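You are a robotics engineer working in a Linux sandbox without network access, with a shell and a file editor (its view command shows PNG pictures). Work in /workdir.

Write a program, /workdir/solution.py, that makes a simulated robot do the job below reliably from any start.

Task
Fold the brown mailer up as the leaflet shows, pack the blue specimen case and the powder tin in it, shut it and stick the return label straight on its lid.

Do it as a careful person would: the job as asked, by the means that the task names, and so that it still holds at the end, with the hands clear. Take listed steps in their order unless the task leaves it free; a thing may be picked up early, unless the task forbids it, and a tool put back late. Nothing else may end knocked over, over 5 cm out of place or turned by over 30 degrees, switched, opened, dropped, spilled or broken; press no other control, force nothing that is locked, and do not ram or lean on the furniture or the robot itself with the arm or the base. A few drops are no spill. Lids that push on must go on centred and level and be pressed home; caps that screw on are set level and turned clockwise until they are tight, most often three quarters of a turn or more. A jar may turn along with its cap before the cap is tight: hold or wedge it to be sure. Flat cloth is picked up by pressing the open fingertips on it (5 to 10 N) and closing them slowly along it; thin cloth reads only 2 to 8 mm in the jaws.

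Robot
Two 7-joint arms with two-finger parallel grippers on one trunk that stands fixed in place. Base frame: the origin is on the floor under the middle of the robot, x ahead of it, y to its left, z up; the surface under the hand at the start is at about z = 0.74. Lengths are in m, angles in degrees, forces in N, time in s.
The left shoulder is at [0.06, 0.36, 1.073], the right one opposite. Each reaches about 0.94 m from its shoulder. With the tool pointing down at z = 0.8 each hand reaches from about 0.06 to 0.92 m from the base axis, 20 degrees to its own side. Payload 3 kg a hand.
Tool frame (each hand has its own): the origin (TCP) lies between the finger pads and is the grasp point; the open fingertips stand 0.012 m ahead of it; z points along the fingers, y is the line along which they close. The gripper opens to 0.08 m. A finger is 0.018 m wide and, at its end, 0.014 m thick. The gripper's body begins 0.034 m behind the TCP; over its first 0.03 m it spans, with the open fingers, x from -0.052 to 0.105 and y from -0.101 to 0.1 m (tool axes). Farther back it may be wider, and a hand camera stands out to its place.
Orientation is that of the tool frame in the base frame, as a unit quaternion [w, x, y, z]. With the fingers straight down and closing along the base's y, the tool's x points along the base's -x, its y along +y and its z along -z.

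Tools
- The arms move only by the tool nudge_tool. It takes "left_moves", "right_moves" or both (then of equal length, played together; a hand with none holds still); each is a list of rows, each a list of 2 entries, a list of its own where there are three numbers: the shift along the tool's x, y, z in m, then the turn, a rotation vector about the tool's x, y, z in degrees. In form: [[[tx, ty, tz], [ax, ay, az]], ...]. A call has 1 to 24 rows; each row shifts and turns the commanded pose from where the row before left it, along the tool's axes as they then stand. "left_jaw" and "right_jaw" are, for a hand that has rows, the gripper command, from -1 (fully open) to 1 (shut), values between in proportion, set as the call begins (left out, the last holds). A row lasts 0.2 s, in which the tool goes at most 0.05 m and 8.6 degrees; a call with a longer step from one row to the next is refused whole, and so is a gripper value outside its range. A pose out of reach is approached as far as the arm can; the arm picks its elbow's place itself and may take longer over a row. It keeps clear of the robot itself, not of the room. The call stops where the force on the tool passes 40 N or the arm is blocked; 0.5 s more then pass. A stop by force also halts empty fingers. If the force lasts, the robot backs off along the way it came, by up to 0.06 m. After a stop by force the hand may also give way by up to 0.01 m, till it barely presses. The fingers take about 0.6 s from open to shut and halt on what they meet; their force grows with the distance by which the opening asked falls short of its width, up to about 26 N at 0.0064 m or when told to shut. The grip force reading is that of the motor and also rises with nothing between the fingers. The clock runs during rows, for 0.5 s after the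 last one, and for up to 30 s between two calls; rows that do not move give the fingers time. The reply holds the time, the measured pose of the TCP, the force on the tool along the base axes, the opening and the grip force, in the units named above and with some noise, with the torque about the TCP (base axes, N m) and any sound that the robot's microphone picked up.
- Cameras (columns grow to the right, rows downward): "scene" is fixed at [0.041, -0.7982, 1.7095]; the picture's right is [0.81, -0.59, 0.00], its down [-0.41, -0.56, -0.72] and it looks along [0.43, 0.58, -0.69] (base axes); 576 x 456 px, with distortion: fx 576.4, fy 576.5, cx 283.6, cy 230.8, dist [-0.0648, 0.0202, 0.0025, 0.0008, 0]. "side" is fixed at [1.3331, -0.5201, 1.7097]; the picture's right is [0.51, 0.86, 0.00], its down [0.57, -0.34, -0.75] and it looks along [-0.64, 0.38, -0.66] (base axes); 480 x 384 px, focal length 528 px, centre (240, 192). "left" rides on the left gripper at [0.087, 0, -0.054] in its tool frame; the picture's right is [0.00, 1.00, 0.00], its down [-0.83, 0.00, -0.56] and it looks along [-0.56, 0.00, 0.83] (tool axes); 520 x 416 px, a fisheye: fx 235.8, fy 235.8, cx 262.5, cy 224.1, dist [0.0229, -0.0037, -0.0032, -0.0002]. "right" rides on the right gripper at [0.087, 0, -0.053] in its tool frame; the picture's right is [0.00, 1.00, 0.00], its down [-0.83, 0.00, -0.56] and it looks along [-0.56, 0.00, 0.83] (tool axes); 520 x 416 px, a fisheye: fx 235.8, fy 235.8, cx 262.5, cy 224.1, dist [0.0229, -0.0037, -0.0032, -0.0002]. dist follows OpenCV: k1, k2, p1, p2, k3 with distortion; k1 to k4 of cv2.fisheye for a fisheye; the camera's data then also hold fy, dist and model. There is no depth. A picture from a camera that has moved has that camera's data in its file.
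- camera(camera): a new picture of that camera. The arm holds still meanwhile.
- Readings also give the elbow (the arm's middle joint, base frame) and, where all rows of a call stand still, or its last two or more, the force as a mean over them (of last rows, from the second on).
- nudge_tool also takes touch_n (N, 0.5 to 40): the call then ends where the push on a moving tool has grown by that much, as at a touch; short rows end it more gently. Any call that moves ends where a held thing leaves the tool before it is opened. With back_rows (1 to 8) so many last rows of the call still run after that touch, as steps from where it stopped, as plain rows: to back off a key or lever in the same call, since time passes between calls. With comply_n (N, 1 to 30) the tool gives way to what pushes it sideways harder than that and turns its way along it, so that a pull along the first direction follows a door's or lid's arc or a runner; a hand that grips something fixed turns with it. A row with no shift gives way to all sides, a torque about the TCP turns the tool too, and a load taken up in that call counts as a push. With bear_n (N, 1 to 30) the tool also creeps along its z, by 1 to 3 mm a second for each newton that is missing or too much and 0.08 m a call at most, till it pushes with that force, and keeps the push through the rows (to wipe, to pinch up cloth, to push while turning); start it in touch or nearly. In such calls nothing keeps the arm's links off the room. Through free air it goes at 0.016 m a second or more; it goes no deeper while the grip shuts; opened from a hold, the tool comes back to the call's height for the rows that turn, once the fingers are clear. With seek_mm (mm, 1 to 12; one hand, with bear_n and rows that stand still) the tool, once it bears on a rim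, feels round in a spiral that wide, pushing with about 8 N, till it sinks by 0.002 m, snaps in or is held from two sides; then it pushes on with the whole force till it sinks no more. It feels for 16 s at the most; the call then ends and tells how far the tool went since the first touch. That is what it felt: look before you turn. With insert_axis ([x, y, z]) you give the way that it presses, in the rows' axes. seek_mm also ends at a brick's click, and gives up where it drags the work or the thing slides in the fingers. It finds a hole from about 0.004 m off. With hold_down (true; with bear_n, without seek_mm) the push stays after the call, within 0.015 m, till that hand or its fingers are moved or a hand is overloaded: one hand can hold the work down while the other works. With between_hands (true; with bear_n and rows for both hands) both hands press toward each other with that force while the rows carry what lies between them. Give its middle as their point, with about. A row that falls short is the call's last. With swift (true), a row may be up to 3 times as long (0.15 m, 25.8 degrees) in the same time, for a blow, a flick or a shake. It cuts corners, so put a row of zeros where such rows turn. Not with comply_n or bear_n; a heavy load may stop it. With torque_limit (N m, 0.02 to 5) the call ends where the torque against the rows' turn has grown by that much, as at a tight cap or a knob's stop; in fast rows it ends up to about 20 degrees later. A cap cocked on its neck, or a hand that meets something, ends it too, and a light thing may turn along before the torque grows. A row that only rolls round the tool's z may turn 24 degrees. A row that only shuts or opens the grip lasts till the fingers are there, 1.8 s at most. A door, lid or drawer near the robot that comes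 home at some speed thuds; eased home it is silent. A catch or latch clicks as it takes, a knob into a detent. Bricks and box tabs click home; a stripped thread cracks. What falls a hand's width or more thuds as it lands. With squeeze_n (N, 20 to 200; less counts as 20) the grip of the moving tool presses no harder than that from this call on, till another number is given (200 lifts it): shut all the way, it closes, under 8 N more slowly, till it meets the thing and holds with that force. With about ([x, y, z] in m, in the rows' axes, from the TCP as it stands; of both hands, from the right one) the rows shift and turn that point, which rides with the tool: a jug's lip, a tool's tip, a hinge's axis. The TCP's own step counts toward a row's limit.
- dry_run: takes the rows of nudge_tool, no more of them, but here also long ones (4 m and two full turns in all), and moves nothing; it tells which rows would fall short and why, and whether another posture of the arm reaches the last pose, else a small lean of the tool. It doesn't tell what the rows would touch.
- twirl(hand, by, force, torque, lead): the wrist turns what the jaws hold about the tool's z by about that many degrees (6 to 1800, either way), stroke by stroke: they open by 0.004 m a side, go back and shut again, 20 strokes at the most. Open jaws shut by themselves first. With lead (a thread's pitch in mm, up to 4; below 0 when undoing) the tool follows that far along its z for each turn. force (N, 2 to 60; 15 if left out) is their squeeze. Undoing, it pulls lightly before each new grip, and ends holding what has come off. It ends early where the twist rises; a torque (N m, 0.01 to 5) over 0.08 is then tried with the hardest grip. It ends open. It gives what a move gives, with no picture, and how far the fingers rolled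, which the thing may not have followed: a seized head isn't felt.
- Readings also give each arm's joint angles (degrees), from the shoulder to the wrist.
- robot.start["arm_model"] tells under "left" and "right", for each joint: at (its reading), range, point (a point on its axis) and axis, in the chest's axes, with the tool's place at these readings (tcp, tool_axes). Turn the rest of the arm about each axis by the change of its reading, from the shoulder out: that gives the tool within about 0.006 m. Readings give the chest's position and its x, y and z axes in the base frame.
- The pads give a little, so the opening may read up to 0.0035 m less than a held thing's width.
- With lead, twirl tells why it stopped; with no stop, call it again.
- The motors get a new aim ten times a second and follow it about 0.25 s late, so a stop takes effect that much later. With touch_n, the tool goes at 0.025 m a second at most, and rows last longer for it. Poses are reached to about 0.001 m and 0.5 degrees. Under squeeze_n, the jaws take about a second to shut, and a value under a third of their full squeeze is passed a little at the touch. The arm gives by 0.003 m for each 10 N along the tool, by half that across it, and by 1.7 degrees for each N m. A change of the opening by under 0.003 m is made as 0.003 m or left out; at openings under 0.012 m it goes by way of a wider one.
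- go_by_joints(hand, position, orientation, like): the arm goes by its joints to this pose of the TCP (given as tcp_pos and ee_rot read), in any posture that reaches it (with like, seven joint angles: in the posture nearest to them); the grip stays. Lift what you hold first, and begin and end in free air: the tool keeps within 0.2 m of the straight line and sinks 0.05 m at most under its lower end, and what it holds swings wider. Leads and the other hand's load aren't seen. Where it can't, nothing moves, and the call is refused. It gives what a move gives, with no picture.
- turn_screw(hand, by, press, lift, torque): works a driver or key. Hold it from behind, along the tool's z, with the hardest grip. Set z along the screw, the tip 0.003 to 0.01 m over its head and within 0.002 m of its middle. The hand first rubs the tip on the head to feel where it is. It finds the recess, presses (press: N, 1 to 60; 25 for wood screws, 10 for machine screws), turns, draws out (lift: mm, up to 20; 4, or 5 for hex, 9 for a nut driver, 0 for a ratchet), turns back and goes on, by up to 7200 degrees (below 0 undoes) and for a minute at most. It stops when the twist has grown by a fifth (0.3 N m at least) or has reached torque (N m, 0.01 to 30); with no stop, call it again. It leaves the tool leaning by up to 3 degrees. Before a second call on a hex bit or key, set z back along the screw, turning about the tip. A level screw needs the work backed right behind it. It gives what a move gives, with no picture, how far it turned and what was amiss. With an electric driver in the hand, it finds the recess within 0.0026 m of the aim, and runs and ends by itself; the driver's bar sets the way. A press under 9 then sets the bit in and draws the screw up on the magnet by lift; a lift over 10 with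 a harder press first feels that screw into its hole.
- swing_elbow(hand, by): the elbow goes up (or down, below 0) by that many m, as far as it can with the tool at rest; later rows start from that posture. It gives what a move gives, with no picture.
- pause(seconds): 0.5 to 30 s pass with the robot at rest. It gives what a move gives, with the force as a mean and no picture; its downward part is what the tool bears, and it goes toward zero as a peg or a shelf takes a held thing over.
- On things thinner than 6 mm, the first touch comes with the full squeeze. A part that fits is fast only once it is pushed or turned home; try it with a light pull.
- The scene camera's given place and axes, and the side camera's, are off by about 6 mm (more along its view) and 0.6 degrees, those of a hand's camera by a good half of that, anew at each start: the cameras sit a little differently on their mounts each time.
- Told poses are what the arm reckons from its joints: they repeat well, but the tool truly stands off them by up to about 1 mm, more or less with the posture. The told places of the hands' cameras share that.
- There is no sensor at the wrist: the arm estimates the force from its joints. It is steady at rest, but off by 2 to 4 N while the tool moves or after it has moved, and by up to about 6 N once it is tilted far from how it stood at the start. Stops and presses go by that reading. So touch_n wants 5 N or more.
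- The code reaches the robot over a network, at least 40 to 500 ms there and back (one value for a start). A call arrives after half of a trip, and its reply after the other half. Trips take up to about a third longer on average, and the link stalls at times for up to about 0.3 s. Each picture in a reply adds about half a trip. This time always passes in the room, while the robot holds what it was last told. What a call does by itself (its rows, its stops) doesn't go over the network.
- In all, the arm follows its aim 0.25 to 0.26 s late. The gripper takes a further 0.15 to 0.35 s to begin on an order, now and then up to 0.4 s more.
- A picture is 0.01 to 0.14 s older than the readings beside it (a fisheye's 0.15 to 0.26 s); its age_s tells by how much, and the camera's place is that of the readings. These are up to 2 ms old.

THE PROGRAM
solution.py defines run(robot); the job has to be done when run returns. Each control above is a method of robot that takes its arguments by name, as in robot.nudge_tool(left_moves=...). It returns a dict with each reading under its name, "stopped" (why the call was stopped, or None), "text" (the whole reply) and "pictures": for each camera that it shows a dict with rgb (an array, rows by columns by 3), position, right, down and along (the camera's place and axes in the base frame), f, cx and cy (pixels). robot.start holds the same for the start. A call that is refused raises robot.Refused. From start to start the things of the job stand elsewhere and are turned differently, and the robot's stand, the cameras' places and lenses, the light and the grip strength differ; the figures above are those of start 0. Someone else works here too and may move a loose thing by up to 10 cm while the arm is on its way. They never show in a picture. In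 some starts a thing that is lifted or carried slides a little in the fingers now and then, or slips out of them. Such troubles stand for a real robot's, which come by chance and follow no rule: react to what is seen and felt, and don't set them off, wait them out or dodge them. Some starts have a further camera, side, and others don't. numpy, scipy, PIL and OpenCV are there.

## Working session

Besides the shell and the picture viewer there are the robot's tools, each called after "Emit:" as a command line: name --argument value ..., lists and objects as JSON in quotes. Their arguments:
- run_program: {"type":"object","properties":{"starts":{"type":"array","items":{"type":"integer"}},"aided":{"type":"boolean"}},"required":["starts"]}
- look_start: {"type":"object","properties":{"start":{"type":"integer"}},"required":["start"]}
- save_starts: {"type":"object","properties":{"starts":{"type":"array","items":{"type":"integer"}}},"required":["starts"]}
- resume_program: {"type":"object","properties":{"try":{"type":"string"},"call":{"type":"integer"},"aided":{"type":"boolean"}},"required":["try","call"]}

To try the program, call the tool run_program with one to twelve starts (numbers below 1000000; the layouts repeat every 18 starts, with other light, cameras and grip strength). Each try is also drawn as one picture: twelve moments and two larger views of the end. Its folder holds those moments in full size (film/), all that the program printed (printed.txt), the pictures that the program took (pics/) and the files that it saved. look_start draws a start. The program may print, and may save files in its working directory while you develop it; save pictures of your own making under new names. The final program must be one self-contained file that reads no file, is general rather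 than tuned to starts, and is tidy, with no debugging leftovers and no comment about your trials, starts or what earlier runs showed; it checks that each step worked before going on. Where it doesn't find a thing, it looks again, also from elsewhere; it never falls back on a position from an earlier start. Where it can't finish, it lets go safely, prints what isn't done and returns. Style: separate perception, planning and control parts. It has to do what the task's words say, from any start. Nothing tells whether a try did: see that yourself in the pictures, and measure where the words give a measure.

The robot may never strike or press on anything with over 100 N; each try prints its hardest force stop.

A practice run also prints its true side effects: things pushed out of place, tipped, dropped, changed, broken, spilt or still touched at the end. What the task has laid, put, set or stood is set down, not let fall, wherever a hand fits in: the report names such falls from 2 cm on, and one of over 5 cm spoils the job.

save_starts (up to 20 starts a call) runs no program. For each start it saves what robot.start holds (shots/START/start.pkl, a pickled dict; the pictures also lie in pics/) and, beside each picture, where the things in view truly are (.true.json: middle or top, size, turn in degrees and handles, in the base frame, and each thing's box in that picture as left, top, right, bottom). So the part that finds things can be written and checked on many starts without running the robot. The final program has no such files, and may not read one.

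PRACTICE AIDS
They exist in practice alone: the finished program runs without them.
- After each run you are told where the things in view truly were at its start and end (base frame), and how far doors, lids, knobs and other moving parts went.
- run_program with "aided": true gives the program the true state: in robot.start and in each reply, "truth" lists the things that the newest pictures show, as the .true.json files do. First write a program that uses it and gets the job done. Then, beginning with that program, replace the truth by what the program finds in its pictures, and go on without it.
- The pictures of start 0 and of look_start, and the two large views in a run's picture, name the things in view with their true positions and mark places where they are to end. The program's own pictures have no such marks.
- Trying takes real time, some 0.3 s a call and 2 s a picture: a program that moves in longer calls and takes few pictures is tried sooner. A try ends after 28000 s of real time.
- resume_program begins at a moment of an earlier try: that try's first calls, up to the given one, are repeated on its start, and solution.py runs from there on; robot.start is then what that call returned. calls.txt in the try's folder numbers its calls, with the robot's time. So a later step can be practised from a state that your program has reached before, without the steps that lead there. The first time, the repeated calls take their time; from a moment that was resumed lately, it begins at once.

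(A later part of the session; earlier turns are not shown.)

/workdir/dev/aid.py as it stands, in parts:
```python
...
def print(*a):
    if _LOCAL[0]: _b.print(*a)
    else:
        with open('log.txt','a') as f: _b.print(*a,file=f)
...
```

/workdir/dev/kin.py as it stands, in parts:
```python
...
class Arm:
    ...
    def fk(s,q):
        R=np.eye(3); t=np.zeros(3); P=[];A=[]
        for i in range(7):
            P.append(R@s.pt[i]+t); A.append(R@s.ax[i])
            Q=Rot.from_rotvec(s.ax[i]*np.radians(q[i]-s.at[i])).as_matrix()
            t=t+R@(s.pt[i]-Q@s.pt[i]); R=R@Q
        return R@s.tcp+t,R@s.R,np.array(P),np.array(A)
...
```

Emit:
run_program --starts '[2,5,9,11,12,15]' --aided true

```text
start 2: the program ran to its end; ended at 121 s after 80 calls; force stops 0; side effects: parcel back is still touched; picture: runs/045_start2/film.png
truly, at the start (base frame, m): brown mailer middle [0.579, 0.091, 0.742], turned -131.0 degrees; blue specimen case middle [0.536, 0.357, 0.749], turned -88.0 degrees; brown mailer inside top [0.582, 0.089, 0.743], turned -131.0 degrees; powder tin middle [0.662, 0.394, 0.749], turned -84.0 degrees; return label middle [0.563, -0.264, 0.816], turned -92.0 degrees; label feeder middle [0.606, -0.266, 0.777], turned -92.0 degrees; brown mailer right back ear middle [0.571, -0.043, 0.742], turned to -0.0 degrees (shut 90.0, open 0.0); brown mailer right lid wing middle [0.638, -0.092, 0.742], turned to 0.0 degrees (shut 90.0, open 0.0); brown mailer right inner wall middle [0.456, -0.052, 0.742], turned to 0.0 degrees (shut 90.0, open 0.0); brown mailer right wall top middle [0.478, -0.026, 0.742], turned to 0.0 degrees (shut 90.0, open 0.0); brown mailer right outer wall middle [0.501, 0.0, 0.742], turned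 to -0.0 degrees (shut 90.0, open 0.0); brown mailer left front ear middle [0.587, 0.226, 0.742], turned to -0.0 degrees (shut 90.0, open 0.0); brown mailer back wall middle [0.642, 0.037, 0.742], turned to -0.0 degrees (shut 90.0, open 0.0); brown mailer lid middle [0.704, -0.016, 0.742], turned to 0.0 degrees (shut 90.0, open 0.0); brown mailer front wall middle [0.516, 0.145, 0.742], turned to -0.0 degrees (shut 90.0, open 0.0); brown mailer right front ear middle [0.447, 0.063, 0.742], turned to -0.0 degrees (shut 90.0, open 0.0)
truly, at the end (base frame, m): brown mailer middle [0.422, 0.069, 0.742], turned -100.0 degrees; blue specimen case middle [0.536, 0.357, 0.749], turned -88.0 degrees; brown mailer inside top [0.426, 0.068, 0.743], turned -100.0 degrees; powder tin middle [0.662, 0.394, 0.749], turned -84.0 degrees; return label middle [0.563, -0.264, 0.816], turned -92.0 degrees; brown mailer lid middle [0.584, 0.041, 0.741], turned to 0.0 degrees (shut 90.0, open 0.0); brown mailer back wall middle [0.504, 0.055, 0.741], turned to -0.0 degrees (shut 90.0, open 0.0); brown mailer tuck flap middle [0.661, 0.028, 0.742], turned to 0.0 degrees (shut 90.0, open 0.0); brown mailer left lid wing middle [0.601, 0.14, 0.742], turned to 0.1 degrees (shut 90.0, open 0.0); brown mailer right lid wing middle [0.567, -0.057, 0.742], turned to 0.0 degrees (shut 90.0, open 0.0); brown mailer left back ear middle [0.521, 0.161, 0.742], turned to 0.0 degrees (shut 90.0, open 0.0); brown mailer right back ear middle [0.485, -0.051, 0.742], turned to 0.1 degrees (shut 90.0, open 0.0); brown mailer right wall top middle [0.396, -0.084, 0.742], turned to 0.0 degrees (shut 90.0, open 0.0); brown mailer right inner wall middle [0.391, -0.117, 0.742], turned to 0.0 degrees (shut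 90.0, open 0.0); brown mailer right front ear middle [0.324, -0.023, 0.742], turned to 0.0 degrees (shut 90.0, open 0.0); brown mailer right outer wall middle [0.402, -0.049, 0.742], turned to 0.0 degrees (shut 90.0, open 0.0)
truly, parts that move: brown mailer right back ear turns from 90 (shut) to 0 (open) degrees: -0 at the start, -0 to 0.1 on the way, 0.1 at the end; brown mailer right lid wing turns from 90 (shut) to 0 (open) degrees: 0 at the start, 0 to 0 on the way, 0 at the end; brown mailer right inner wall turns from 90 (shut) to 0 (open) degrees: 0 at the start, 0 to 0 on the way, 0 at the end; brown mailer right wall top turns from 90 (shut) to 0 (open) degrees: 0 at the start, 0 to 0 on the way, 0 at the end; brown mailer right outer wall turns from 90 (shut) to 0 (open) degrees: -0 at the start, -0 to -0 on the way, 0 at the end; brown mailer left front ear turns from 90 (shut) to 0 (open) degrees: -0 at the start, -0 to -0 on the way, 0 at the end; brown mailer back wall turns from 90 (shut) to 0 (open) degrees: -0 at the start, -0 to -0 on the way, -0 at the end; brown mailer lid turns from 90 (shut) to 0 (open) degrees: 0 at the start, 0 to 0 on the way, 0 at the end
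TROUBLE 1 take_front_wall the right hand fell 168 mm short

start 5: the program ran to its end; ended at 128 s after 80 calls; force stops 0; side effects: parcel left inner is still touched; picture: runs/045_start5/film.png
truly, at the start (base frame, m): brown mailer middle [0.512, -0.076, 0.741], turned -64.0 degrees; blue specimen case middle [0.513, 0.238, 0.749], turned -57.0 degrees; brown mailer inside top [0.516, -0.074, 0.743], turned -64.0 degrees; powder tin middle [0.636, 0.304, 0.749], turned -111.0 degrees; return label middle [0.549, -0.37, 0.816], turned -94.0 degrees; brown mailer right wall top middle [0.579, -0.216, 0.741], turned to -0.0 degrees (shut 90.0, open 0.0); brown mailer right inner wall middle [0.594, -0.246, 0.741], turned to -0.0 degrees (shut 90.0, open 0.0); brown mailer right outer wall middle [0.564, -0.184, 0.741], turned to -0.0 degrees (shut 90.0, open 0.0); brown mailer right back ear middle [0.632, -0.138, 0.741], turned to 0.0 degrees (shut 90.0, open 0.0); label feeder middle [0.592, -0.373, 0.777], turned -94.0 degrees; brown mailer right front ear middle [0.485, -0.208, 0.741], turned to -0.0 degrees (shut 90.0, open 0.0); brown mailer left inner wall middle [0.431, 0.094, 0.741], turned to -0.0 degrees (shut 90.0, open 0.0); brown mailer right lid wing middle [0.704, -0.095, 0.741], turned to 0.0 degrees (shut 90.0, open 0.0); brown mailer left wall top middle [0.445, 0.064, 0.741], turned to -0.0 degrees (shut 90.0, open 0.0); brown mailer back wall middle [0.587, -0.04, 0.741], turned to -0.0 degrees (shut 90.0, open 0.0); brown mailer left back ear middle [0.539, 0.056, 0.741], turned to 0.0 degrees (shut 90.0, open 0.0)
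truly, at the end (base frame, m): brown mailer middle [0.446, -0.052, 0.742], turned -90.0 degrees; blue specimen case middle [0.513, 0.238, 0.749], turned -57.0 degrees; brown mailer inside top [0.45, -0.052, 0.743], turned -90.0 degrees; powder tin middle [0.636, 0.304, 0.749], turned -111.0 degrees; return label middle [0.549, -0.37, 0.816], turned -94.0 degrees; brown mailer left inner wall middle [0.445, 0.136, 0.741], turned to 0.2 degrees (shut 90.0, open 0.0); brown mailer left wall top middle [0.445, 0.102, 0.741], turned to -0.1 degrees (shut 90.0, open 0.0); brown mailer left outer wall middle [0.445, 0.068, 0.742], turned to -0.1 degrees (shut 90.0, open 0.0); brown mailer front wall middle [0.371, -0.053, 0.762], turned to 41.9 degrees (shut 90.0, open 0.0); brown mailer right front ear middle [0.373, -0.161, 0.762], turned to 0.0 degrees (shut 90.0, open 0.0); brown mailer left back ear middle [0.509, 0.056, 0.769], turned to 0.0 degrees (shut 90.0, open 0.0); brown mailer left front ear middle [0.371, 0.055, 0.762], turned to 0.0 degrees (shut 90.0, open 0.0); brown mailer right outer wall middle [0.447, -0.172, 0.742], turned to 0.1 degrees (shut 90.0, open 0.0); brown mailer left lid wing middle [0.543, 0.048, 0.844], turned to -0.0 degrees (shut 90.0, open 0.0); brown mailer right wall top middle [0.448, -0.207, 0.742], turned to -0.1 degrees (shut 90.0, open 0.0); brown mailer back wall middle [0.511, -0.052, 0.77], turned to 65.7 degrees (shut 90.0, open 0.0)
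truly, parts that move: brown mailer right wall top turns from 90 (shut) to 0 (open) degrees: -0 at the start, -0.1 to -0 on the way, -0.1 at the end; brown mailer right inner wall turns from 90 (shut) to 0 (open) degrees: -0 at the start, -0 to -0 on the way, 0 at the end; brown mailer right outer wall turns from 90 (shut) to 0 (open) degrees: -0 at the start, -2.6 to 0.8 on the way, 0.1 at the end; brown mailer right back ear turns from 90 (shut) to 0 (open) degrees: 0 at the start, 0 to 0.1 on the way, 0.1 at the end; brown mailer right front ear turns from 90 (shut) to 0 (open) degrees: -0 at the start, -0 to -0 on the way, 0 at the end; brown mailer left inner wall turns from 90 (shut) to 0 (open) degrees: -0 at the start, -0 to 0.9 on the way, 0.2 at the end; brown mailer right lid wing turns from 90 (shut) to 0 (open) degrees: 0 at the start, 0 to 0 on the way, 0 at the end; brown mailer left wall top turns from 90 (shut) to 0 (open) degrees: -0 at the start, -0.1 to 0.5 on the way, -0.1 at the end
TROUBLE 3 front_wall the right hand fell 63 mm short

start 9: the program ran to its end; ended at 126 s after 86 calls; force stops 0; side effects: parcel back is still touched; parcel lid is still touched; picture: runs/045_start9/film.png
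truly, at the start (base frame, m): brown mailer middle [0.563, 0.151, 0.741], turned -118.0 degrees; blue specimen case middle [0.544, 0.389, 0.749], turned -95.0 degrees; brown mailer inside top [0.567, 0.149, 0.743], turned -118.0 degrees; powder tin middle [0.702, 0.395, 0.749], turned -60.0 degrees; return label middle [0.624, -0.185, 0.816], turned -120.0 degrees; brown mailer left front ear middle [0.543, 0.284, 0.741], turned to -0.0 degrees (shut 90.0, open 0.0); brown mailer front wall middle [0.49, 0.19, 0.741], turned to 0.0 degrees (shut 90.0, open 0.0); brown mailer right inner wall middle [0.474, -0.015, 0.741], turned to -0.0 degrees (shut 90.0, open 0.0); brown mailer right wall top middle [0.49, 0.015, 0.741], turned to -0.0 degrees (shut 90.0, open 0.0); brown mailer right outer wall middle [0.506, 0.045, 0.741], turned to -0.0 degrees (shut 90.0, open 0.0); brown mailer left outer wall middle [0.62, 0.256, 0.741], turned to -0.0 degrees (shut 90.0, open 0.0); brown mailer left wall top middle [0.637, 0.287, 0.741], turned to -0.0 degrees (shut 90.0, open 0.0); brown mailer right front ear middle [0.44, 0.095, 0.741], turned to -0.0 degrees (shut 90.0, open 0.0); brown mailer right back ear middle [0.584, 0.017, 0.741], turned to 0.0 degrees (shut 90.0, open 0.0); brown mailer left inner wall middle [0.653, 0.317, 0.741], turned to -0.0 degrees (shut 90.0, open 0.0); brown mailer right lid wing middle [0.66, -0.015, 0.741], turned to 0.0 degrees (shut 90.0, open 0.0)
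truly, at the end (base frame, m): brown mailer middle [0.474, 0.123, 0.742], turned -99.0 degrees; blue specimen case middle [0.541, 0.391, 0.749], turned -99.0 degrees; brown mailer inside top [0.478, 0.122, 0.743], turned -99.0 degrees; powder tin middle [0.702, 0.395, 0.749], turned -60.0 degrees; return label middle [0.624, -0.185, 0.816], turned -120.0 degrees; brown mailer lid middle [0.636, 0.096, 0.741], turned to 0.0 degrees (shut 90.0, open 0.0); brown mailer back wall middle [0.556, 0.109, 0.741], turned to -0.0 degrees (shut 90.0, open 0.0); brown mailer tuck flap middle [0.713, 0.084, 0.742], turned to 0.0 degrees (shut 90.0, open 0.0); brown mailer right lid wing middle [0.62, -0.003, 0.742], turned to 0.0 degrees (shut 90.0, open 0.0); brown mailer left lid wing middle [0.652, 0.195, 0.742], turned to 0.0 degrees (shut 90.0, open 0.0); brown mailer right back ear middle [0.537, 0.004, 0.742], turned to 0.1 degrees (shut 90.0, open 0.0); brown mailer left back ear middle [0.572, 0.216, 0.742], turned to 0.1 degrees (shut 90.0, open 0.0); brown mailer right front ear middle [0.376, 0.03, 0.742], turned to 0.0 degrees (shut 90.0, open 0.0); brown mailer right wall top middle [0.449, -0.03, 0.742], turned to -0.0 degrees (shut 90.0, open 0.0); brown mailer right inner wall middle [0.443, -0.063, 0.742], turned to 0.0 degrees (shut 90.0, open 0.0); brown mailer right outer wall middle [0.454, 0.005, 0.742], turned to 0.0 degrees (shut 90.0, open 0.0)
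truly, parts that move: brown mailer left front ear turns from 90 (shut) to 0 (open) degrees: -0 at the start, -0 to -0 on the way, 0 at the end; brown mailer front wall turns from 90 (shut) to 0 (open) degrees: 0 at the start, 0 to 0 on the way, 0 at the end; brown mailer right inner wall turns from 90 (shut) to 0 (open) degrees: -0 at the start, -0 to -0 on the way, 0 at the end; brown mailer right wall top turns from 90 (shut) to 0 (open) degrees: -0 at the start, -0 to -0 on the way, -0 at the end; brown mailer right outer wall turns from 90 (shut) to 0 (open) degrees: -0 at the start, -0 to -0 on the way, 0 at the end; brown mailer left outer wall turns from 90 (shut) to 0 (open) degrees: -0 at the start, -0 to -0 on the way, 0 at the end; brown mailer left wall top turns from 90 (shut) to 0 (open) degrees: -0 at the start, -0 to -0 on the way, 0 at the end; brown mailer right front ear turns from 90 (shut) to 0 (open) degrees: -0 at the start, -0 to -0 on the way, 0 at the end
TROUBLE 1 take_front_wall the right hand fell 171 mm short

start 11: the program ran to its end; ended at 100 s after 64 calls; force stops 0; side effects: parcel front is still touched; parcel lid is still touched; parcel left dust is still touched; picture: runs/045_start11/film.png
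truly, at the start (base frame, m): brown mailer middle [0.587, -0.006, 0.741], turned -110.0 degrees; blue specimen case middle [0.643, 0.397, 0.749], turned -63.0 degrees; brown mailer inside top [0.591, -0.008, 0.743], turned -110.0 degrees; powder tin middle [0.749, 0.349, 0.749], turned -127.0 degrees; return label middle [0.67, -0.256, 0.816], turned -96.0 degrees; brown mailer right back ear middle [0.627, -0.135, 0.741], turned to 0.0 degrees (shut 90.0, open 0.0); brown mailer right outer wall middle [0.546, -0.119, 0.741], turned to -0.0 degrees (shut 90.0, open 0.0); brown mailer right wall top middle [0.534, -0.152, 0.741], turned to -0.0 degrees (shut 90.0, open 0.0); brown mailer right inner wall middle [0.522, -0.184, 0.741], turned to -0.0 degrees (shut 90.0, open 0.0); brown mailer left inner wall middle [0.651, 0.171, 0.741], turned to -0.0 degrees (shut 90.0, open 0.0); brown mailer right lid wing middle [0.707, -0.156, 0.741], turned to 0.0 degrees (shut 90.0, open 0.0); label feeder middle [0.713, -0.261, 0.777], turned -96.0 degrees; brown mailer back wall middle [0.665, -0.035, 0.741], turned to -0.0 degrees (shut 90.0, open 0.0); brown mailer right front ear middle [0.473, -0.079, 0.741], turned to -0.0 degrees (shut 90.0, open 0.0); brown mailer left wall top middle [0.64, 0.139, 0.741], turned to -0.0 degrees (shut 90.0, open 0.0); brown mailer lid middle [0.741, -0.062, 0.741], turned to -0.0 degrees (shut 90.0, open 0.0)
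truly, at the end (base frame, m): brown mailer middle [0.601, 0.085, 0.786], turned -90.0 degrees; blue specimen case middle [0.643, 0.397, 0.749], turned -63.0 degrees; brown mailer inside top [0.6, 0.085, 0.782], turned -90.0 degrees; powder tin middle [0.749, 0.349, 0.749], turned -127.0 degrees; return label middle [0.67, -0.256, 0.816], turned -96.0 degrees; brown mailer left lid wing middle [0.686, 0.185, 0.741], turned to 0.0 degrees (shut 90.0, open 0.0); brown mailer right front ear middle [0.631, -0.023, 0.859], turned to 0.0 degrees (shut 90.0, open 0.0); brown mailer front wall middle [0.631, 0.085, 0.861], turned to -25.7 degrees (shut 90.0, open 0.0); brown mailer lid middle [0.686, 0.085, 0.741], turned to 0.4 degrees (shut 90.0, open 0.0); brown mailer left back ear middle [0.603, 0.192, 0.742], turned to 0.0 degrees (shut 90.0, open 0.0); brown mailer left outer wall middle [0.6, 0.205, 0.786], turned to -0.1 degrees (shut 90.0, open 0.0); brown mailer tuck flap middle [0.764, 0.086, 0.742], turned to 0.0 degrees (shut 90.0, open 0.0); brown mailer right outer wall middle [0.601, -0.035, 0.786], turned to -0.1 degrees (shut 90.0, open 0.0); brown mailer left wall top middle [0.6, 0.24, 0.786], turned to -0.0 degrees (shut 90.0, open 0.0); brown mailer back wall middle [0.605, 0.085, 0.742], turned to 121.4 degrees (shut 90.0, open 0.0); brown mailer left front ear middle [0.63, 0.193, 0.859], turned to 0.0 degrees (shut 90.0, open 0.0)
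truly, parts that move: brown mailer right back ear turns from 90 (shut) to 0 (open) degrees: 0 at the start, 0 to 0.1 on the way, 0.1 at the end; brown mailer right outer wall turns from 90 (shut) to 0 (open) degrees: -0 at the start, -0.1 to 0.1 on the way, -0.1 at the end; brown mailer right wall top turns from 90 (shut) to 0 (open) degrees: -0 at the start, -0 to -0 on the way, 0 at the end; brown mailer right inner wall turns from 90 (shut) to 0 (open) degrees: -0 at the start, -0 to -0 on the way, 0 at the end; brown mailer left inner wall turns from 90 (shut) to 0 (open) degrees: -0 at the start, -0 to -0 on the way, -0 at the end; brown mailer right lid wing turns from 90 (shut) to 0 (open) degrees: 0 at the start, 0 to 0.1 on the way, 0.1 at the end; brown mailer back wall turns from 90 (shut) to 0 (open) degrees: -0 at the start, -0 to 121.4 on the way, 121.4 at the end; brown mailer right front ear turns from 90 (shut) to 0 (open) degrees: -0 at the start, -0 to -0 on the way, 0 at the end
TROUBLE 2 back_wall the right hand fell 17 mm short

start 12: the program ran to its end; ended at 343 s after 179 calls; force stops 0; side effects: parcel left front ear is still touched; parcel right inner is still touched; parcel left back ear is still touched; parcel right roll is still touched; picture: runs/045_start12/film.png
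truly, at the start (base frame, m): brown mailer middle [0.544, -0.036, 0.741], turned -106.0 degrees; blue specimen case middle [0.473, 0.268, 0.749], turned -117.0 degrees; brown mailer inside top [0.548, -0.037, 0.743], turned -106.0 degrees; powder tin middle [0.636, 0.225, 0.749], turned -101.0 degrees; return label middle [0.549, -0.371, 0.816], turned -75.0 degrees; label feeder middle [0.591, -0.36, 0.777], turned -75.0 degrees; brown mailer left inner wall middle [0.595, 0.146, 0.741], turned to -0.0 degrees (shut 90.0, open 0.0); brown mailer right lid wing middle [0.675, -0.177, 0.741], turned to 0.0 degrees (shut 90.0, open 0.0); brown mailer right inner wall middle [0.493, -0.218, 0.741], turned to -0.0 degrees (shut 90.0, open 0.0); brown mailer right back ear middle [0.594, -0.162, 0.741], turned to 0.0 degrees (shut 90.0, open 0.0); brown mailer right wall top middle [0.502, -0.185, 0.741], turned to -0.0 degrees (shut 90.0, open 0.0); brown mailer left wall top middle [0.586, 0.113, 0.741], turned to -0.0 degrees (shut 90.0, open 0.0); brown mailer right outer wall middle [0.512, -0.152, 0.741], turned to -0.0 degrees (shut 90.0, open 0.0); brown mailer left outer wall middle [0.576, 0.079, 0.741], turned to -0.0 degrees (shut 90.0, open 0.0); brown mailer left front ear middle [0.494, 0.089, 0.741], turned to -0.0 degrees (shut 90.0, open 0.0); brown mailer lid middle [0.702, -0.081, 0.741], turned to -0.0 degrees (shut 90.0, open 0.0)
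truly, at the end (base frame, m): brown mailer middle [0.476, -0.049, 0.741], turned -79.0 degrees; blue specimen case middle [0.473, 0.268, 0.749], turned -117.0 degrees; brown mailer inside top [0.479, -0.049, 0.743], turned -79.0 degrees; powder tin middle [0.636, 0.225, 0.749], turned -101.0 degrees; return label middle [0.552, -0.366, 0.815], turned -88.0 degrees; brown mailer right front ear middle [0.462, -0.139, 0.773], turned to 89.4 degrees (shut 90.0, open 0.0); brown mailer right inner wall middle [0.489, -0.12, 0.782], turned to 114.0 degrees (shut 90.0, open 0.0); brown mailer right outer wall middle [0.493, -0.136, 0.773], turned to 89.6 degrees (shut 90.0, open 0.0); brown mailer right wall top middle [0.492, -0.134, 0.807], turned to 42.3 degrees (shut 90.0, open 0.0); brown mailer left front ear middle [0.421, 0.041, 0.773], turned to 49.9 degrees (shut 90.0, open 0.0); brown mailer left back ear middle [0.512, 0.067, 0.771], turned to 5.5 degrees (shut 90.0, open 0.0); brown mailer right back ear middle [0.53, -0.126, 0.777], turned to 89.3 degrees (shut 90.0, open 0.0); brown mailer left outer wall middle [0.452, 0.068, 0.742], turned to 0.6 degrees (shut 90.0, open 0.0); brown mailer left wall top middle [0.446, 0.103, 0.742], turned to 0.4 degrees (shut 90.0, open 0.0); brown mailer front wall middle [0.423, -0.06, 0.773], turned to 86.6 degrees (shut 90.0, open 0.0); brown mailer left lid wing middle [0.538, 0.065, 0.85], turned to 0.2 degrees (shut 90.0, open 0.0)
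truly, parts that move: brown mailer left inner wall turns from 90 (shut) to 0 (open) degrees: -0 at the start, -0 to 0.7 on the way, 0.1 at the end; brown mailer right lid wing turns from 90 (shut) to 0 (open) degrees: 0 at the start, 0 to 0.1 on the way, 0.1 at the end; brown mailer right inner wall turns from 90 (shut) to 0 (open) degrees: -0 at the start, -0 to 124.5 on the way, 114 at the end; brown mailer right back ear turns from 90 (shut) to 0 (open) degrees: 0 at the start, 0 to 157.5 on the way, 89.3 at the end; brown mailer right wall top turns from 90 (shut) to 0 (open) degrees: -0 at the start, -0 to 69.6 on the way, 42.3 at the end; brown mailer left wall top turns from 90 (shut) to 0 (open) degrees: -0 at the start, -0.2 to 0.4 on the way, 0.4 at the end; brown mailer right outer wall turns from 90 (shut) to 0 (open) degrees: -0 at the start, -3.3 to 91.4 on the way, 89.6 at the end; brown mailer left outer wall turns from 90 (shut) to 0 (open) degrees: -0 at the start, -3 to 5.1 on the way, 0.6 at the end
TROUBLE 16 roll_side(-1) the right wall did not lock

start 15: the program ran to its end; ended at 95 s after 66 calls; force stops 0; side effects: parcel front is still touched; parcel lid is still touched; parcel left dust is still touched; picture: runs/045_start15/film.png
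truly, at the start (base frame, m): brown mailer middle [0.548, 0.141, 0.741], turned -118.0 degrees; blue specimen case middle [0.47, 0.399, 0.749], turned -75.0 degrees; brown mailer inside top [0.551, 0.139, 0.743], turned -118.0 degrees; powder tin middle [0.641, 0.444, 0.749], turned -81.0 degrees; return label middle [0.564, -0.217, 0.816], turned -101.0 degrees; brown mailer left front ear middle [0.525, 0.274, 0.741], turned to -0.0 degrees (shut 90.0, open 0.0); brown mailer right inner wall middle [0.46, -0.027, 0.741], turned to -0.0 degrees (shut 90.0, open 0.0); brown mailer right wall top middle [0.476, 0.003, 0.741], turned to -0.0 degrees (shut 90.0, open 0.0); brown mailer right outer wall middle [0.492, 0.034, 0.741], turned to -0.0 degrees (shut 90.0, open 0.0); brown mailer right front ear middle [0.426, 0.083, 0.741], turned to -0.0 degrees (shut 90.0, open 0.0); brown mailer front wall middle [0.474, 0.179, 0.741], turned to 0.0 degrees (shut 90.0, open 0.0); brown mailer left wall top middle [0.619, 0.278, 0.741], turned to -0.0 degrees (shut 90.0, open 0.0); brown mailer left inner wall middle [0.635, 0.308, 0.741], turned to -0.0 degrees (shut 90.0, open 0.0); brown mailer left outer wall middle [0.603, 0.247, 0.741], turned to -0.0 degrees (shut 90.0, open 0.0); brown mailer right back ear middle [0.57, 0.007, 0.741], turned to 0.0 degrees (shut 90.0, open 0.0); label feeder middle [0.606, -0.225, 0.777], turned -101.0 degrees
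truly, at the end (base frame, m): brown mailer middle [0.48, 0.107, 0.789], turned -89.0 degrees; blue specimen case middle [0.47, 0.399, 0.749], turned -75.0 degrees; brown mailer inside top [0.483, 0.108, 0.786], turned -89.0 degrees; powder tin middle [0.641, 0.444, 0.749], turned -81.0 degrees; return label middle [0.564, -0.217, 0.816], turned -101.0 degrees; brown mailer left lid wing middle [0.613, 0.209, 0.741], turned to 0.0 degrees (shut 90.0, open 0.0); brown mailer front wall middle [0.463, 0.107, 0.867], turned to 28.5 degrees (shut 90.0, open 0.0); brown mailer right front ear middle [0.464, 0.0, 0.866], turned to 0.0 degrees (shut 90.0, open 0.0); brown mailer lid middle [0.614, 0.109, 0.741], turned to 0.3 degrees (shut 90.0, open 0.0); brown mailer left back ear middle [0.53, 0.216, 0.742], turned to 0.0 degrees (shut 90.0, open 0.0); brown mailer tuck flap middle [0.691, 0.11, 0.742], turned to 0.0 degrees (shut 90.0, open 0.0); brown mailer right outer wall middle [0.482, -0.013, 0.789], turned to 0.2 degrees (shut 90.0, open 0.0); brown mailer back wall middle [0.533, 0.108, 0.742], turned to 66.3 degrees (shut 90.0, open 0.0); brown mailer right wall top middle [0.482, -0.047, 0.789], turned to -0.0 degrees (shut 90.0, open 0.0); brown mailer left outer wall middle [0.479, 0.227, 0.789], turned to 0.1 degrees (shut 90.0, open 0.0); brown mailer left wall top middle [0.479, 0.262, 0.789], turned to -0.0 degrees (shut 90.0, open 0.0)
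truly, parts that move: brown mailer left front ear turns from 90 (shut) to 0 (open) degrees: -0 at the start, -0 to -0 on the way, 0 at the end; brown mailer right inner wall turns from 90 (shut) to 0 (open) degrees: -0 at the start, -0 to -0 on the way, -0 at the end; brown mailer right wall top turns from 90 (shut) to 0 (open) degrees: -0 at the start, -0 to -0 on the way, -0 at the end; brown mailer right outer wall turns from 90 (shut) to 0 (open) degrees: -0 at the start, -0 to 0.2 on the way, 0.2 at the end; brown mailer right front ear turns from 90 (shut) to 0 (open) degrees: -0 at the start, -0 to -0 on the way, 0 at the end; brown mailer front wall turns from 90 (shut) to 0 (open) degrees: 0 at the start, 0 to 31.6 on the way, 28.5 at the end; brown mailer left wall top turns from 90 (shut) to 0 (open) degrees: -0 at the start, -0 to -0 on the way, -0 at the end; brown mailer left inner wall turns from 90 (shut) to 0 (open) degrees: -0 at the start, -0 to -0 on the way, 0 at the end
TROUBLE 2 back_wall the right hand fell 108 mm short
```

```bash
cd /workdir && for s in 2 9 5 11 15; do echo "--- $s"; grep -v "mounts\|^==\|^survey" runs/045_start$s/log.txt | cut -c1-230 | tail -13; done
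```

```text
--- 2
drag     t70 c44 433 77 -20.6 tilt 0  F [ 0  0 -2] [0 0 1] w 79.9 79.9 z 107.6 209.8
 SEEN 4 locate q=0.94 err -1.3 0.1 0.3 
drag     t83 c53 428 73 -17.4 tilt 0  F [ 1  0 -1] [2 0 0] w 79.9 79.9 z 108.0 209.8
 SEEN 5 locate q=0.96 err -1.3 -0.2 0.3 
drag     t96 c62 424 72 -13.1 tilt 0  F [ 0  0 -1] [ 1 -1  0] w 79.9 79.9 z 107.9 209.8
 SEEN 6 locate q=0.95 err -1.0 0.7 -0.3 
drag     t109 c71 422 69 -9.8 tilt 0  F [ 1  0 -1] [0 0 0] w 79.9 79.9 z 107.2 209.8
 SEEN 7 locate q=0.95 err -0.7 0.7 0.2 
   * nudge right hand out of reach, approached as far as the arm can: row 5 (row 5: the arm would meet the other arm; short by 0.023 m and 1.0 degrees)
   * nudge right hand out of reach, approached as far as the arm can: row 1 (row 1: the arm would meet the other arm; short by 0.011 m and 3.0 degrees)
trouble  t121 c80 422 69 -10.0 tilt 0  F [0 0 4] [0 0 1] w 79.9 79.9 z 2.5 151.0
    J [ 59  44 -26 112  34  32 -90] [  8  -8  38 156   8  30 -45]
TROUBLE the right hand fell 168 mm short [58.6, 43.7, -25.8, 111.8, 34.2, 32.2, -90.2] [8.3, -8.4, 38.0, 155.8, 8.2, 30.4, -45.4]
--- 9
 SEEN 4 locate q=0.95 err -1.2 1.4 0.2 
drag     t78 c53 478 130 -18.5 tilt 0  F [0 1 0] [2 2 0] w 79.9 79.9 z 107.3 210.4
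 SEEN 5 locate q=0.96 err -1.0 0.8 0.2 
drag     t91 c62 475 127 -16.1 tilt 0  F [0 0 1] [2 1 1] w 79.9 79.9 z 107.9 210.4
 SEEN 6 locate q=0.95 err -0.3 0.7 -0.3 
drag     t104 c71 474 125 -12.1 tilt 0  F [1 0 0] [1 2 1] w 79.9 79.9 z 107.0 210.4
 SEEN 7 locate q=0.95 err -1.1 1.4 -0.1 
drag     t117 c80 472 123 -9.5 tilt 0  F [-1  0  0] [2 2 1] w 79.9 79.9 z 107.8 210.3
   * nudge right hand out of reach, approached as far as the arm can: row 5 (row 5: the arm would meet the other arm; short by 0.024 m and 1.0 degrees)
   * nudge right hand out of reach, approached as far as the arm can: row 1 (row 1: the arm would meet the other arm; short by 0.015 m and 5.0 degrees)
trouble  t126 c86 474 123 -9.0 tilt 0  F [-1  1  4] [-1  1  1] w 79.9 79.9 z 3.1 153.9
    J [ 44  44 -18 108  25  32 -93] [ 12   4  34 143  -4  34 -34]
TROUBLE the right hand fell 171 mm short [44.1, 43.5, -18.4, 108.4, 24.6, 31.9, -92.8] [11.6, 3.7, 34.0, 142.8, -4.0, 34.1, -34.4]
--- 5
    J [   0   60   36   83  -25   64 -138] [  83   25  -26  152 -122   44   92]
143      t103 c66 541 -50 0.6 tilt 143 fw=-47 l=4 row=-3 F [ 3 -1  8] [ 1 -1  9] w 59.9 2.8 z 5.9 97.7
80       t106 c67 492 -51 0.3 tilt 82 fw=12 bw=81 F [ 2 -1  8] [ 2 -4  7] w 59.9 2.8 z 5.8 132.6
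0        t113 c69 445 -51 0.3 tilt 2 fw=31 bw=66 F [ 0 -1  1] [ 4 -2  1] w 59.9 2.8 z 209.7 21.3
 SEEN 6 locate q=0.90 err -0.7 0.4 -0.1 fw=32/32 bw=64/66 l=-1/-99
hold     t121 c76 445 -51 0.3 tilt 1 fw=34 F [-3  3 18] [ 0 -2  0] w 60.2 2.8 z 2.7 20.6
    J [  1  28  22 143 -41  15 -30] [  78   24  -22  152 -122   46   90]
88       t124 c77 446 -52 0.3 tilt 0 fw=88 bw=66 F [ 0  1 16] [-3 -2 -2] w 60.2 2.8 z 2.8 32.5
   * nudge right hand out of reach, approached as far as the arm can: row 2 (row 2: joint 5, 6 at its end (1 is at the shoulder); short by 0.011 m and 0.0 degrees)
   * nudge right hand out of reach, approached as far as the arm can: row 4 (row 4: joint 6, 7 at its end (1 is at the shoulder); short by 0.007 m and 8.0 degrees)
trouble  t128 c80 446 -52 0.6 tilt 0 fw=42 bw=66 F [ 0  0 16] [ 0 -1 -1] w 60.2 80.1 z 2.8 71.3
    J [  1  28  22 142 -41  15 -29] [  75   31  -42  127 -143  -33  119]
TROUBLE the right hand fell 63 mm short [0.7, 27.9, 21.6, 142.4, -41.0, 14.8, -29.4] [74.9, 31.4, -42.3, 126.7, -142.8, -32.7, 119.4]
--- 11
 SEEN 3 locate q=0.95 err -0.2 -0.2 -0.1 
drag     t66 c44 527 87 -9.5 tilt 0  F [0 0 0] [0 0 0] w 80.1 80.1 z 107.9 209.8
 SEEN 4 locate q=0.94 err -0.0 -0.3 -0.2 
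grip     t83 c54 528 86 -10.0 tilt 3 fw=28 bw=3 F [-1  1  5] [6 0 3] w 79.8 3.5 z 3.3 21.6
    J [ 17  50  10  92 -12  38 -67] [ 58  35   1 124 -97  51  65]
placed   t85 c56 518 85 0.0 tilt 2 fw=32 F [0 0 0] [1 0 2] w 80.1 2.8 z 107.9 21.0
 SEEN 5 locate q=0.91 err -0.9 0.1 -0.0 fw=36/32
hold     t95 c63 519 85 0.0 tilt 2 fw=31 F [-4  2 11] [3 0 0] w 59.5 2.8 z 6.0 21.5
    J [   1   58   20   77  -13   67 -157] [  56   33   -1  129 -112   47   70]
   * nudge right hand out of reach, approached as far as the arm can: row 23 (row 23: the arm would meet the other arm; short by 0.011 m and 0.0 degrees)
trouble  t100 c64 601 85 0.3 tilt 122 fw=-26 bw=121 F [3 2 7] [1 1 8] w 59.8 2.8 z 6.1 119.4
    J [   1   58   20   77  -13   67 -157] [ 14  44  24  88 -16  57 -47]
TROUBLE the right hand fell 17 mm short [0.7, 58.2, 20.2, 76.7, -13.1, 66.6, -156.7] [14.3, 43.6, 24.3, 87.5, -16.5, 57.0, -47.4]
--- 15
 SEEN 4 locate q=0.91 err -0.9 0.3 -0.6 
   * nudge right hand out of reach, approached as far as the arm can: row 6 (row 6: the arm would meet the other arm; short by 0.017 m and 0.0 degrees)
   * nudge right hand out of reach, approached as far as the arm can: row 2 (row 2: the arm would meet the robot's body; short by 0.003 m and 0.0 degrees)
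grip     t80 c56 429 120 -10.0 tilt 3 fw=30 bw=3 F [ 0 -1  6] [6 1 0] w 79.9 2.9 z 3.3 22.2
    J [ 31  37  -3 118   5  25 -76] [ 51  37  21 126 -92  66  66]
placed   t82 c58 447 107 0.0 tilt 2 fw=31 F [ 0  0 -1] [1 0 0] w 79.9 2.9 z 107.6 21.6
 SEEN 5 locate q=0.84 err -2.1 0.7 -0.1 fw=31/32
hold     t92 c65 447 107 0.0 tilt 2 fw=31 F [-7  1 12] [2 2 0] w 59.8 2.9 z 6.0 21.8
    J [  18   44   -3  101    9   55 -170] [  48   33   17  133 -107   58   68]
   * nudge right hand out of reach, approached as far as the arm can: row 13 (row 13: the arm would meet the other arm; short by 0.005 m and 0.0 degrees)
trouble  t95 c66 480 107 0.3 tilt 67 fw=28 bw=66 F [0 1 8] [-2 -1  8] w 59.8 2.9 z 5.9 127.2
    J [  18   44   -3  100    9   55 -169] [  6  29  40 118 -21  46 -31]
TROUBLE the right hand fell 108 mm short [18.1, 43.7, -2.9, 100.5, 9.2, 55.2, -169.4] [6.3, 28.6, 40.0, 117.5, -21.3, 45.8, -31.4]
```

```bash
cd /workdir && cut -c1-190 runs/045_start12/log.txt | tail -75
```

```text
    J [ 25  47  14 100 -17  35 -44] [-37 -74 122 161 -14 -16  31]
placed   t82 c57 445 -41 0.0 tilt 2 fw=32 F [0 0 1] [-3  1  1] w 79.9 3.0 z 107.2 20.9
== 2 back_wall
 SEEN 5 locate q=0.88 err -0.1 1.3 -0.3 fw=31/32
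hold     t92 c64 446 -40 0.0 tilt 2 fw=32 F [-4  2 10] [-2 -1 -1] w 59.7 3.0 z 6.2 20.8
    J [   7   56   25   85  -13   62 -145] [-41 -80 122 161 -14 -25  30]
143      t102 c67 544 -40 1.0 tilt 141 fw=-44 low=-3 row=-3 bw=138 F [ 2 -1  7] [ 0  2 16] w 60.1 3.0 z 6.3 99.7
80       t105 c68 494 -41 0.6 tilt 81 fw=14 bw=80 F [ 0 -2  7] [-2 -1 10] w 60.1 3.0 z 6.0 133.8
0        t112 c70 447 -41 -0.0 tilt 1 fw=32 bw=66 F [0 0 0] [-2 -1  1] w 60.1 3.0 z 209.0 20.4
== 3 front_wall
 SEEN 6 locate q=0.89 err 0.1 0.5 -0.4 fw=31/32 bw=65/66 l=-1/-99
hold     t120 c77 447 -41 -0.0 tilt 0 fw=34 F [-3  1 18] [-2 -2 -1] w 60.1 3.0 z 3.0 20.1
    J [ 12  26  11 145 -24  11 -44] [-53 -67 138 158  35 -27 -18]
   * nudge right hand out of reach, approached as far as the arm can: row 8 (row 8: joint 3 at its end (1 is at the shoulder); short by 0.004 m and 5.0 degrees)
88       t122 c78 449 -42 0.3 tilt 0 fw=82 bw=66 F [-2  2 18] [-3 -1  0] w 60.1 3.0 z 2.9 32.4
behind   t131 c82 449 -42 0.3 tilt 0 fw=39 bw=66 F [-2  1 17] [ 0  1 -1] w 60.1 0.0 z 2.9 24.4
143      t139 c85 465 -39 4.9 tilt 0 fw=116 bw=66 F [ 0  0 16] [-5 -2  3] w 59.7 0.0 z 2.9 33.7
free     t146 c88 465 -39 5.0 tilt 0  F [1 1 0] [ 0 -2  0] w 60.1 0.0 z 209.4 209.4
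== 4 hold_front(-1)
 SEEN 7 locate q=0.94 err 0.9 -0.5 -0.2 fw=62/-99 bw=67/-99 l=-1/0
holding  t155 c95 488 -37 6.5 tilt 0 fw=65 bw=66 F [0 0 1] [-2 -1 18] w 60.1 8.9 z 209.5 47.0
== 5 ears(1)
150      t170 c99 490 -38 5.2 tilt 0 lfe=153 fw=64 bw=66 F [0 0 2] [-1  3 20] w 79.9 9.2 z 48.5 46.6
110      t177 c101 492 -41 3.2 tilt 0 lfe=112 fw=65 lbe=20 bw=76 F [1 1 1] [ 1  1 19] w 79.9 9.2 z 15.5 46.6
ears     t179 c102 492 -41 3.6 tilt 0 fw=65 lfe=86 bw=76 F [0 0 0] [ 1  1 17] w 79.9 9.2 z 85.8 46.6
== 6 tuck(1)
by       t182 c103 492 -41 3.6 tilt 0 fw=65 lbe=20 lfe=86 F [1 1 1] [-1 -1 20] w 79.9 9.2 z 64.2 46.6
top      t188 c105 490 -41 4.2 tilt 0 lbe=20 lfe=86 fw=67 bw=76 F [1 0 2] [ 1 -2 21] w 79.9 8.6 z 21.6 46.9
tucked   t190 c106 487 -39 6.5 tilt 0 fw=66 lbe=20 lfe=68 F [1 0 1] [ 0 -6 20] w 79.9 9.2 z 101.3 46.4
== 7 let_go(-1)
== 8 hold_front(1)
 SEEN 8 locate q=0.88 err 0.6 0.4 0.4 fw=62/-99 bw=73/-99 l=-1/-0 lfe=87/68 lbe=87/20
holding  t209 c116 476 -40 4.9 tilt 0 lfe=69 fw=89 lbe=20 bw=70 F [ 1  1 19] [-1  0  1] w 3.0 39.9 z 46.6 211.0
== 9 ears(-1)
150      t224 c120 476 -40 5.5 tilt 0 rfe=152 lfe=69 fw=89 lbe=20 bw=70 F [ 1  1 18] [-1  0 -1] w 3.0 79.9 z 46.5 48.2
110      t230 c122 476 -40 5.5 tilt 0 rfe=85 lfe=69 fw=90 rbe=108 lbe=20 bw=77 F [ 1  1 18] [ 1 -1  0] w 3.0 79.9 z 46.6 15.7
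ears     t232 c123 476 -40 5.5 tilt 0 lfe=69 fw=90 lbe=20 rfe=85 bw=74 rbe=53 F [ 2  1 18] [-2 -1 -1] w 3.0 79.9 z 46.6 84.4
== 10 tuck(-1)
by       t236 c124 476 -40 5.5 tilt 0 lfe=69 fw=90 rbe=53 lbe=20 rfe=85 F [ 2  0 18] [ 0 -2  0] w 3.0 79.9 z 46.5 64.1
top      t242 c126 476 -40 5.5 tilt 0 lfe=69 rbe=157 fw=90 rfe=85 bw=68 lbe=20 F [ 1  0 18] [-3 -1  1] w 3.0 79.9 z 46.5 22.2
tucked   t244 c127 476 -40 5.5 tilt 0 lfe=69 fw=90 rbe=88 lbe=20 rfe=85 F [ 2  0 17] [-2 -1  0] w 3.0 79.9 z 46.5 100.0
== 11 lift_side(-1,8)
under    t258 c132 477 -38 4.2 tilt 21 lfe=69 fw=93 riw=9 rwt=9 lbe=20 row=5 bw=68 rfe=85 F [-3  5  5] [ 1 -6 -1] w 3.0 79.9 z 79.3 39.4
68       t262 c134 476 -41 5.5 tilt 0 lfe=69 fw=81 riw=6 rwt=8 rfe=85 row=62 lbe=20 bw=68 rbe=88 F [ 0 -3 16] [-2  0 -1] w 3.0 79.9 z 45.1 91.8
low      t264 c135 476 -41 5.5 tilt 0 lfe=69 fw=81 rfe=85 row=64 lbe=20 rbe=88 bw=68 F [ 0 -1 17] [-2  0 -1] w 3.0 79.9 z 45.1 41.1
up       t267 c137 476 -41 5.5 tilt 0 lfe=69 rfe=89 fw=81 row=88 lbe=20 rbe=88 bw=68 F [-1 -1 17] [ 0 -1  0] w 3.0 79.9 z 45.1 44.9
back     t270 c138 476 -41 6.0 tilt 0 lfe=69 fw=81 lbe=20 bw=68 rfe=85 F [-1 -1 17] [-1  0 -1] w 3.0 79.9 z 45.0 210.0
== 12 let_go(1)
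== 13 hold_front(-1,0,35,50,2)
 SEEN 9 locate q=0.92 err 1.9 0.0 0.2 fw=61/-99 bw=69/-99 l=-1/-0 lfe=76/-99 lbe=85/-99 rfe=87/85 rbe=87/88 row=44/44 rwt=0/1 riw=3/1
holding  t287 c147 477 -42 4.9 tilt 0 fw=88 rfe=85 row=43 rbe=88 bw=69 lfe=69 F [0 1 1] [-2 -1  7] w 39.9 3.0 z 210.7 37.9
== 14 brace
 SEEN 10 locate q=0.73 err 0.5 0.1 -0.1 fw=87/88 bw=69/69 l=-1/-0 lfe=75/69 lbe=85/-99 rfe=87/85 rbe=90/88 row=45/43 rwt=0/1 riw=3/1
near     t299 c152 477 -42 4.9 tilt 0 fw=88 lbe=20 rfe=85 lfe=69 row=43 rbe=88 bw=69 F [0 0 0] [-3 -1  7] w 44.9 3.0 z 76.2 37.8
touch    t301 c153 477 -42 4.9 tilt 0 fw=88 lbe=18 rfe=85 lfe=69 row=43 bw=68 rbe=88 F [1 0 1] [-2 -2  7] w 44.9 3.0 z 65.6 37.7
drag     t306 c154 477 -43 6.5 tilt 0 fw=86 lfe=57 lbe=14 rfe=85 row=43 rbe=88 bw=83 F [10  9 15] [-6 -8  7] w 42.9 3.0 z 64.3 37.5
press    t308 c155 477 -43 6.5 tilt 0 fw=86 lfe=58 lbe=14 rfe=85 row=43 rbe=88 bw=82 F [10 10 23] [-5 -8  7] w 43.2 3.0 z 64.2 37.5
== 15 let_go(-1)
== 16 roll_side(-1)
half     t318 c159 474 -50 7.2 tilt 5 rwt=16 row=91 rfe=93 lfe=55 lbe=13 rbe=91 riw=9 low=5 F [ 2  5 15] [-4 -7 -3] w 45.5 54.1 z 61.9 67.1
over     t319 c160 473 -42 9.1 tilt 5 rwt=62 row=91 rfe=109 riw=10 lfe=70 lbe=14 rbe=100 low=5 fw=86 F [ 2  4 18] [-1 -3  2] w 44.6 55.1 z 62.5 68.3
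22       t324 c164 473 -45 10.1 tilt 0 riw=101 rfe=89 row=89 rwt=56 rbe=89 lfe=58 lbe=8 fw=90 F [2 2 9] [ 0 -1  3] w 44.6 29.4 z 61.0 23.6
pinch    t325 c165 472 -45 10.1 tilt 1 rfe=90 riw=122 row=90 rwt=55 rbe=90 lfe=59 lbe=7 fw=90 F [1 4 8] [-1 -8  2] w 44.2 11.2 z 60.9 26.0
again    t328 c167 474 -49 10.5 tilt 0 riw=113 rfe=90 row=90 rwt=42 rbe=89 lfe=49 lbe=6 fw=91 F [1 0 4] [0 1 2] w 44.6 30.0 z 59.4 24.3
pinch    t329 c168 473 -46 10.1 tilt 0 rfe=90 riw=124 row=90 rwt=49 rbe=90 lfe=54 lbe=7 fw=89 F [1 6 6] [-2 -6  1] w 44.2 13.2 z 59.7 25.7
again    t331 c170 474 -50 10.4 tilt 0 riw=113 rfe=89 row=90 rwt=43 rbe=89 lfe=49 lbe=6 fw=89 F [1 2 4] [-2 -1  0] w 44.6 30.0 z 59.4 24.4
pinch    t332 c171 474 -47 10.5 tilt 1 rfe=90 riw=124 row=90 rwt=49 rbe=90 lfe=53 lbe=6 fw=88 F [2 6 6] [-2 -8  1] w 44.2 13.5 z 59.8 25.6
again    t335 c173 475 -50 10.7 tilt 0 rfe=89 riw=113 row=90 rwt=42 lfe=49 lbe=6 rbe=89 fw=88 F [2 2 5] [-1 -2  2] w 44.6 30.4 z 59.4 24.6
pinch    t336 c174 474 -46 10.4 tilt 1 rfe=90 riw=124 row=90 rwt=51 lfe=54 lbe=5 rbe=90 fw=87 F [2 7 7] [ -2 -10   0] w 44.2 12.9 z 59.8 25.8
again    t339 c176 475 -50 11.1 tilt 0 rfe=89 riw=114 row=90 rwt=42 lfe=50 lbe=6 rbe=89 fw=87 F [1 2 5] [-2  1  2] w 44.6 30.0 z 59.4 25.1
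pinch    t340 c177 475 -46 11.1 tilt 0 rfe=90 riw=124 row=90 rwt=50 lfe=53 lbe=5 rbe=90 fw=87 F [1 7 7] [ -2 -11   1] w 44.2 13.2 z 59.6 25.2
again    t343 c179 476 -49 11.4 tilt 0 rfe=89 riw=114 row=90 rwt=42 lfe=50 lbe=6 rbe=89 fw=87 F [1 2 6] [0 1 1] w 44.6 30.0 z 59.8 24.4
trouble  t343 c179 476 -49 11.4 tilt 0 rfe=89 riw=114 row=90 rwt=42 lfe=50 lbe=6 rbe=89 fw=87 F [1 2 6] [0 1 1] w 44.6 30.0 z 59.8 24.4
    J [ 141  -60 -129  133   87   44    3] [ 148  -43 -126  135  -66   37   69]
TROUBLE the right wall did not lock [141.2, -60.0, -128.8, 132.6, 87.1, 43.5, 2.9] [147.7, -42.6, -126.3, 134.9, -66.2, 36.6, 69.2]
```

```bash
cd /workdir
cat > dev/k8.py <<'E'
import sys; sys.path.insert(0,'dev')
from kin import *
L,R=Arm('left'),Arm('right')
def segs(arm,q):
    p,Rm,P,A=arm.fk(q); z=Rm[:,2]; y=Rm[:,1]; x=Rm[:,0]
    w7=P[5]+(P[6]-P[5])-((P[6]-P[5])@z)*z
    return dict(upper=(P[1],P[2]),elb=(P[2],P[3]),fore=(P[3],P[4]),w6=(P[5],w7),w7=(w7,p-.1*z),body=(p-.07*z-.07*y,p-.07*z+.07*y),fing=(p-.04*z,p),cam=(p-.066*z+.097*x,)*2)
def sd(a,b):
    A=np.linspace(*a,25); B=np.linspace(*b,25); return np.linalg.norm(A[:,None]-B,axis=2).min()*1e3
if __name__=='__main__':
  for ql,qr in (([58.6,43.7,-25.8,111.8,34.2,32.2,-90.2],[8.3,-8.4,38.0,155.8,8.2,30.4,-45.4]),([44.1,43.5,-18.4,108.4,24.6,31.9,-92.8],[11.6,3.7,34.0,142.8,-4.0,34.1,-34.4]),([0.7,58.2,20.2,76.7,-13.1,66.6,-156.7],[14.3,43.6,24.3,87.5,-16.5,57.0,-47.4]),([18.1,43.7,-2.9,100.5,9.2,55.2,-169.4],[6.3,28.6,40.0,117.5,-21.3,45.8,-31.4]),([6.5,47.8,8.6,92.9,-1.8,57.8,-162.5],[13.9,29.2,32.1,111.0,-16.4,49.4,-37.1])):
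    a,b=segs(L,ql),segs(R,qr); print(sorted([(round(sd(a[i],b[j])),i,j) for i in a for j in b])[:5]); print('   ',np.round(L.fk(ql)[0]*1e3),np.round(L.fk(ql)[2][[3,5]]*1e3).tolist(),np.round(R.fk(qr)[0]*1e3),np.round(R.fk(qr)[2][[3,5]]*1e3).tolist())
E
python3 dev/k8.py
```

```text
[(157, 'fore', 'body'), (159, 'w6', 'body'), (174, 'fore', 'w7'), (178, 'fore', 'w6'), (189, 'fore', 'fing')]
    [571.  44. 755.] [[232.0, 147.0, 1250.0], [484.0, 58.0, 962.0]] [348. -78. 903.] [[71.0, -307.0, 1395.0], [275.0, -133.0, 1109.0]]
[(156, 'fore', 'body'), (159, 'w6', 'body'), (168, 'fore', 'w7'), (170, 'fore', 'w6'), (188, 'fore', 'fing')]
    [619.  95. 755.] [[275.0, 188.0, 1249.0], [533.0, 110.0, 962.0]] [388. -22. 906.] [[138.0, -297.0, 1384.0], [329.0, -88.0, 1113.0]]
[(120, 'body', 'fing'), (131, 'body', 'body'), (145, 'w7', 'body'), (150, 'w6', 'body'), (169, 'w7', 'fing')]
    [695. 168. 758.] [[369.0, 328.0, 1174.0], [686.0, 201.0, 980.0]] [633.  30. 871.] [[316.0, -260.0, 1250.0], [586.0, -29.0, 1083.0]]
[(171, 'fore', 'body'), (171, 'w6', 'body'), (173, 'body', 'body'), (178, 'fore', 'w6'), (178, 'fore', 'w7')]
    [620. 191. 758.] [[325.0, 278.0, 1245.0], [608.0, 206.0, 982.0]] [465.  53. 879.] [[260.0, -285.0, 1320.0], [437.0, -20.0, 1090.0]]
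[(175, 'fore', 'body'), (175, 'w6', 'body'), (182, 'body', 'body'), (189, 'fore', 'w7'), (191, 'fore', 'w6')]
    [655. 199. 760.] [[346.0, 315.0, 1225.0], [641.0, 223.0, 983.0]] [491.  64. 890.] [[258.0, -266.0, 1315.0], [459.0, -4.0, 1102.0]]
```

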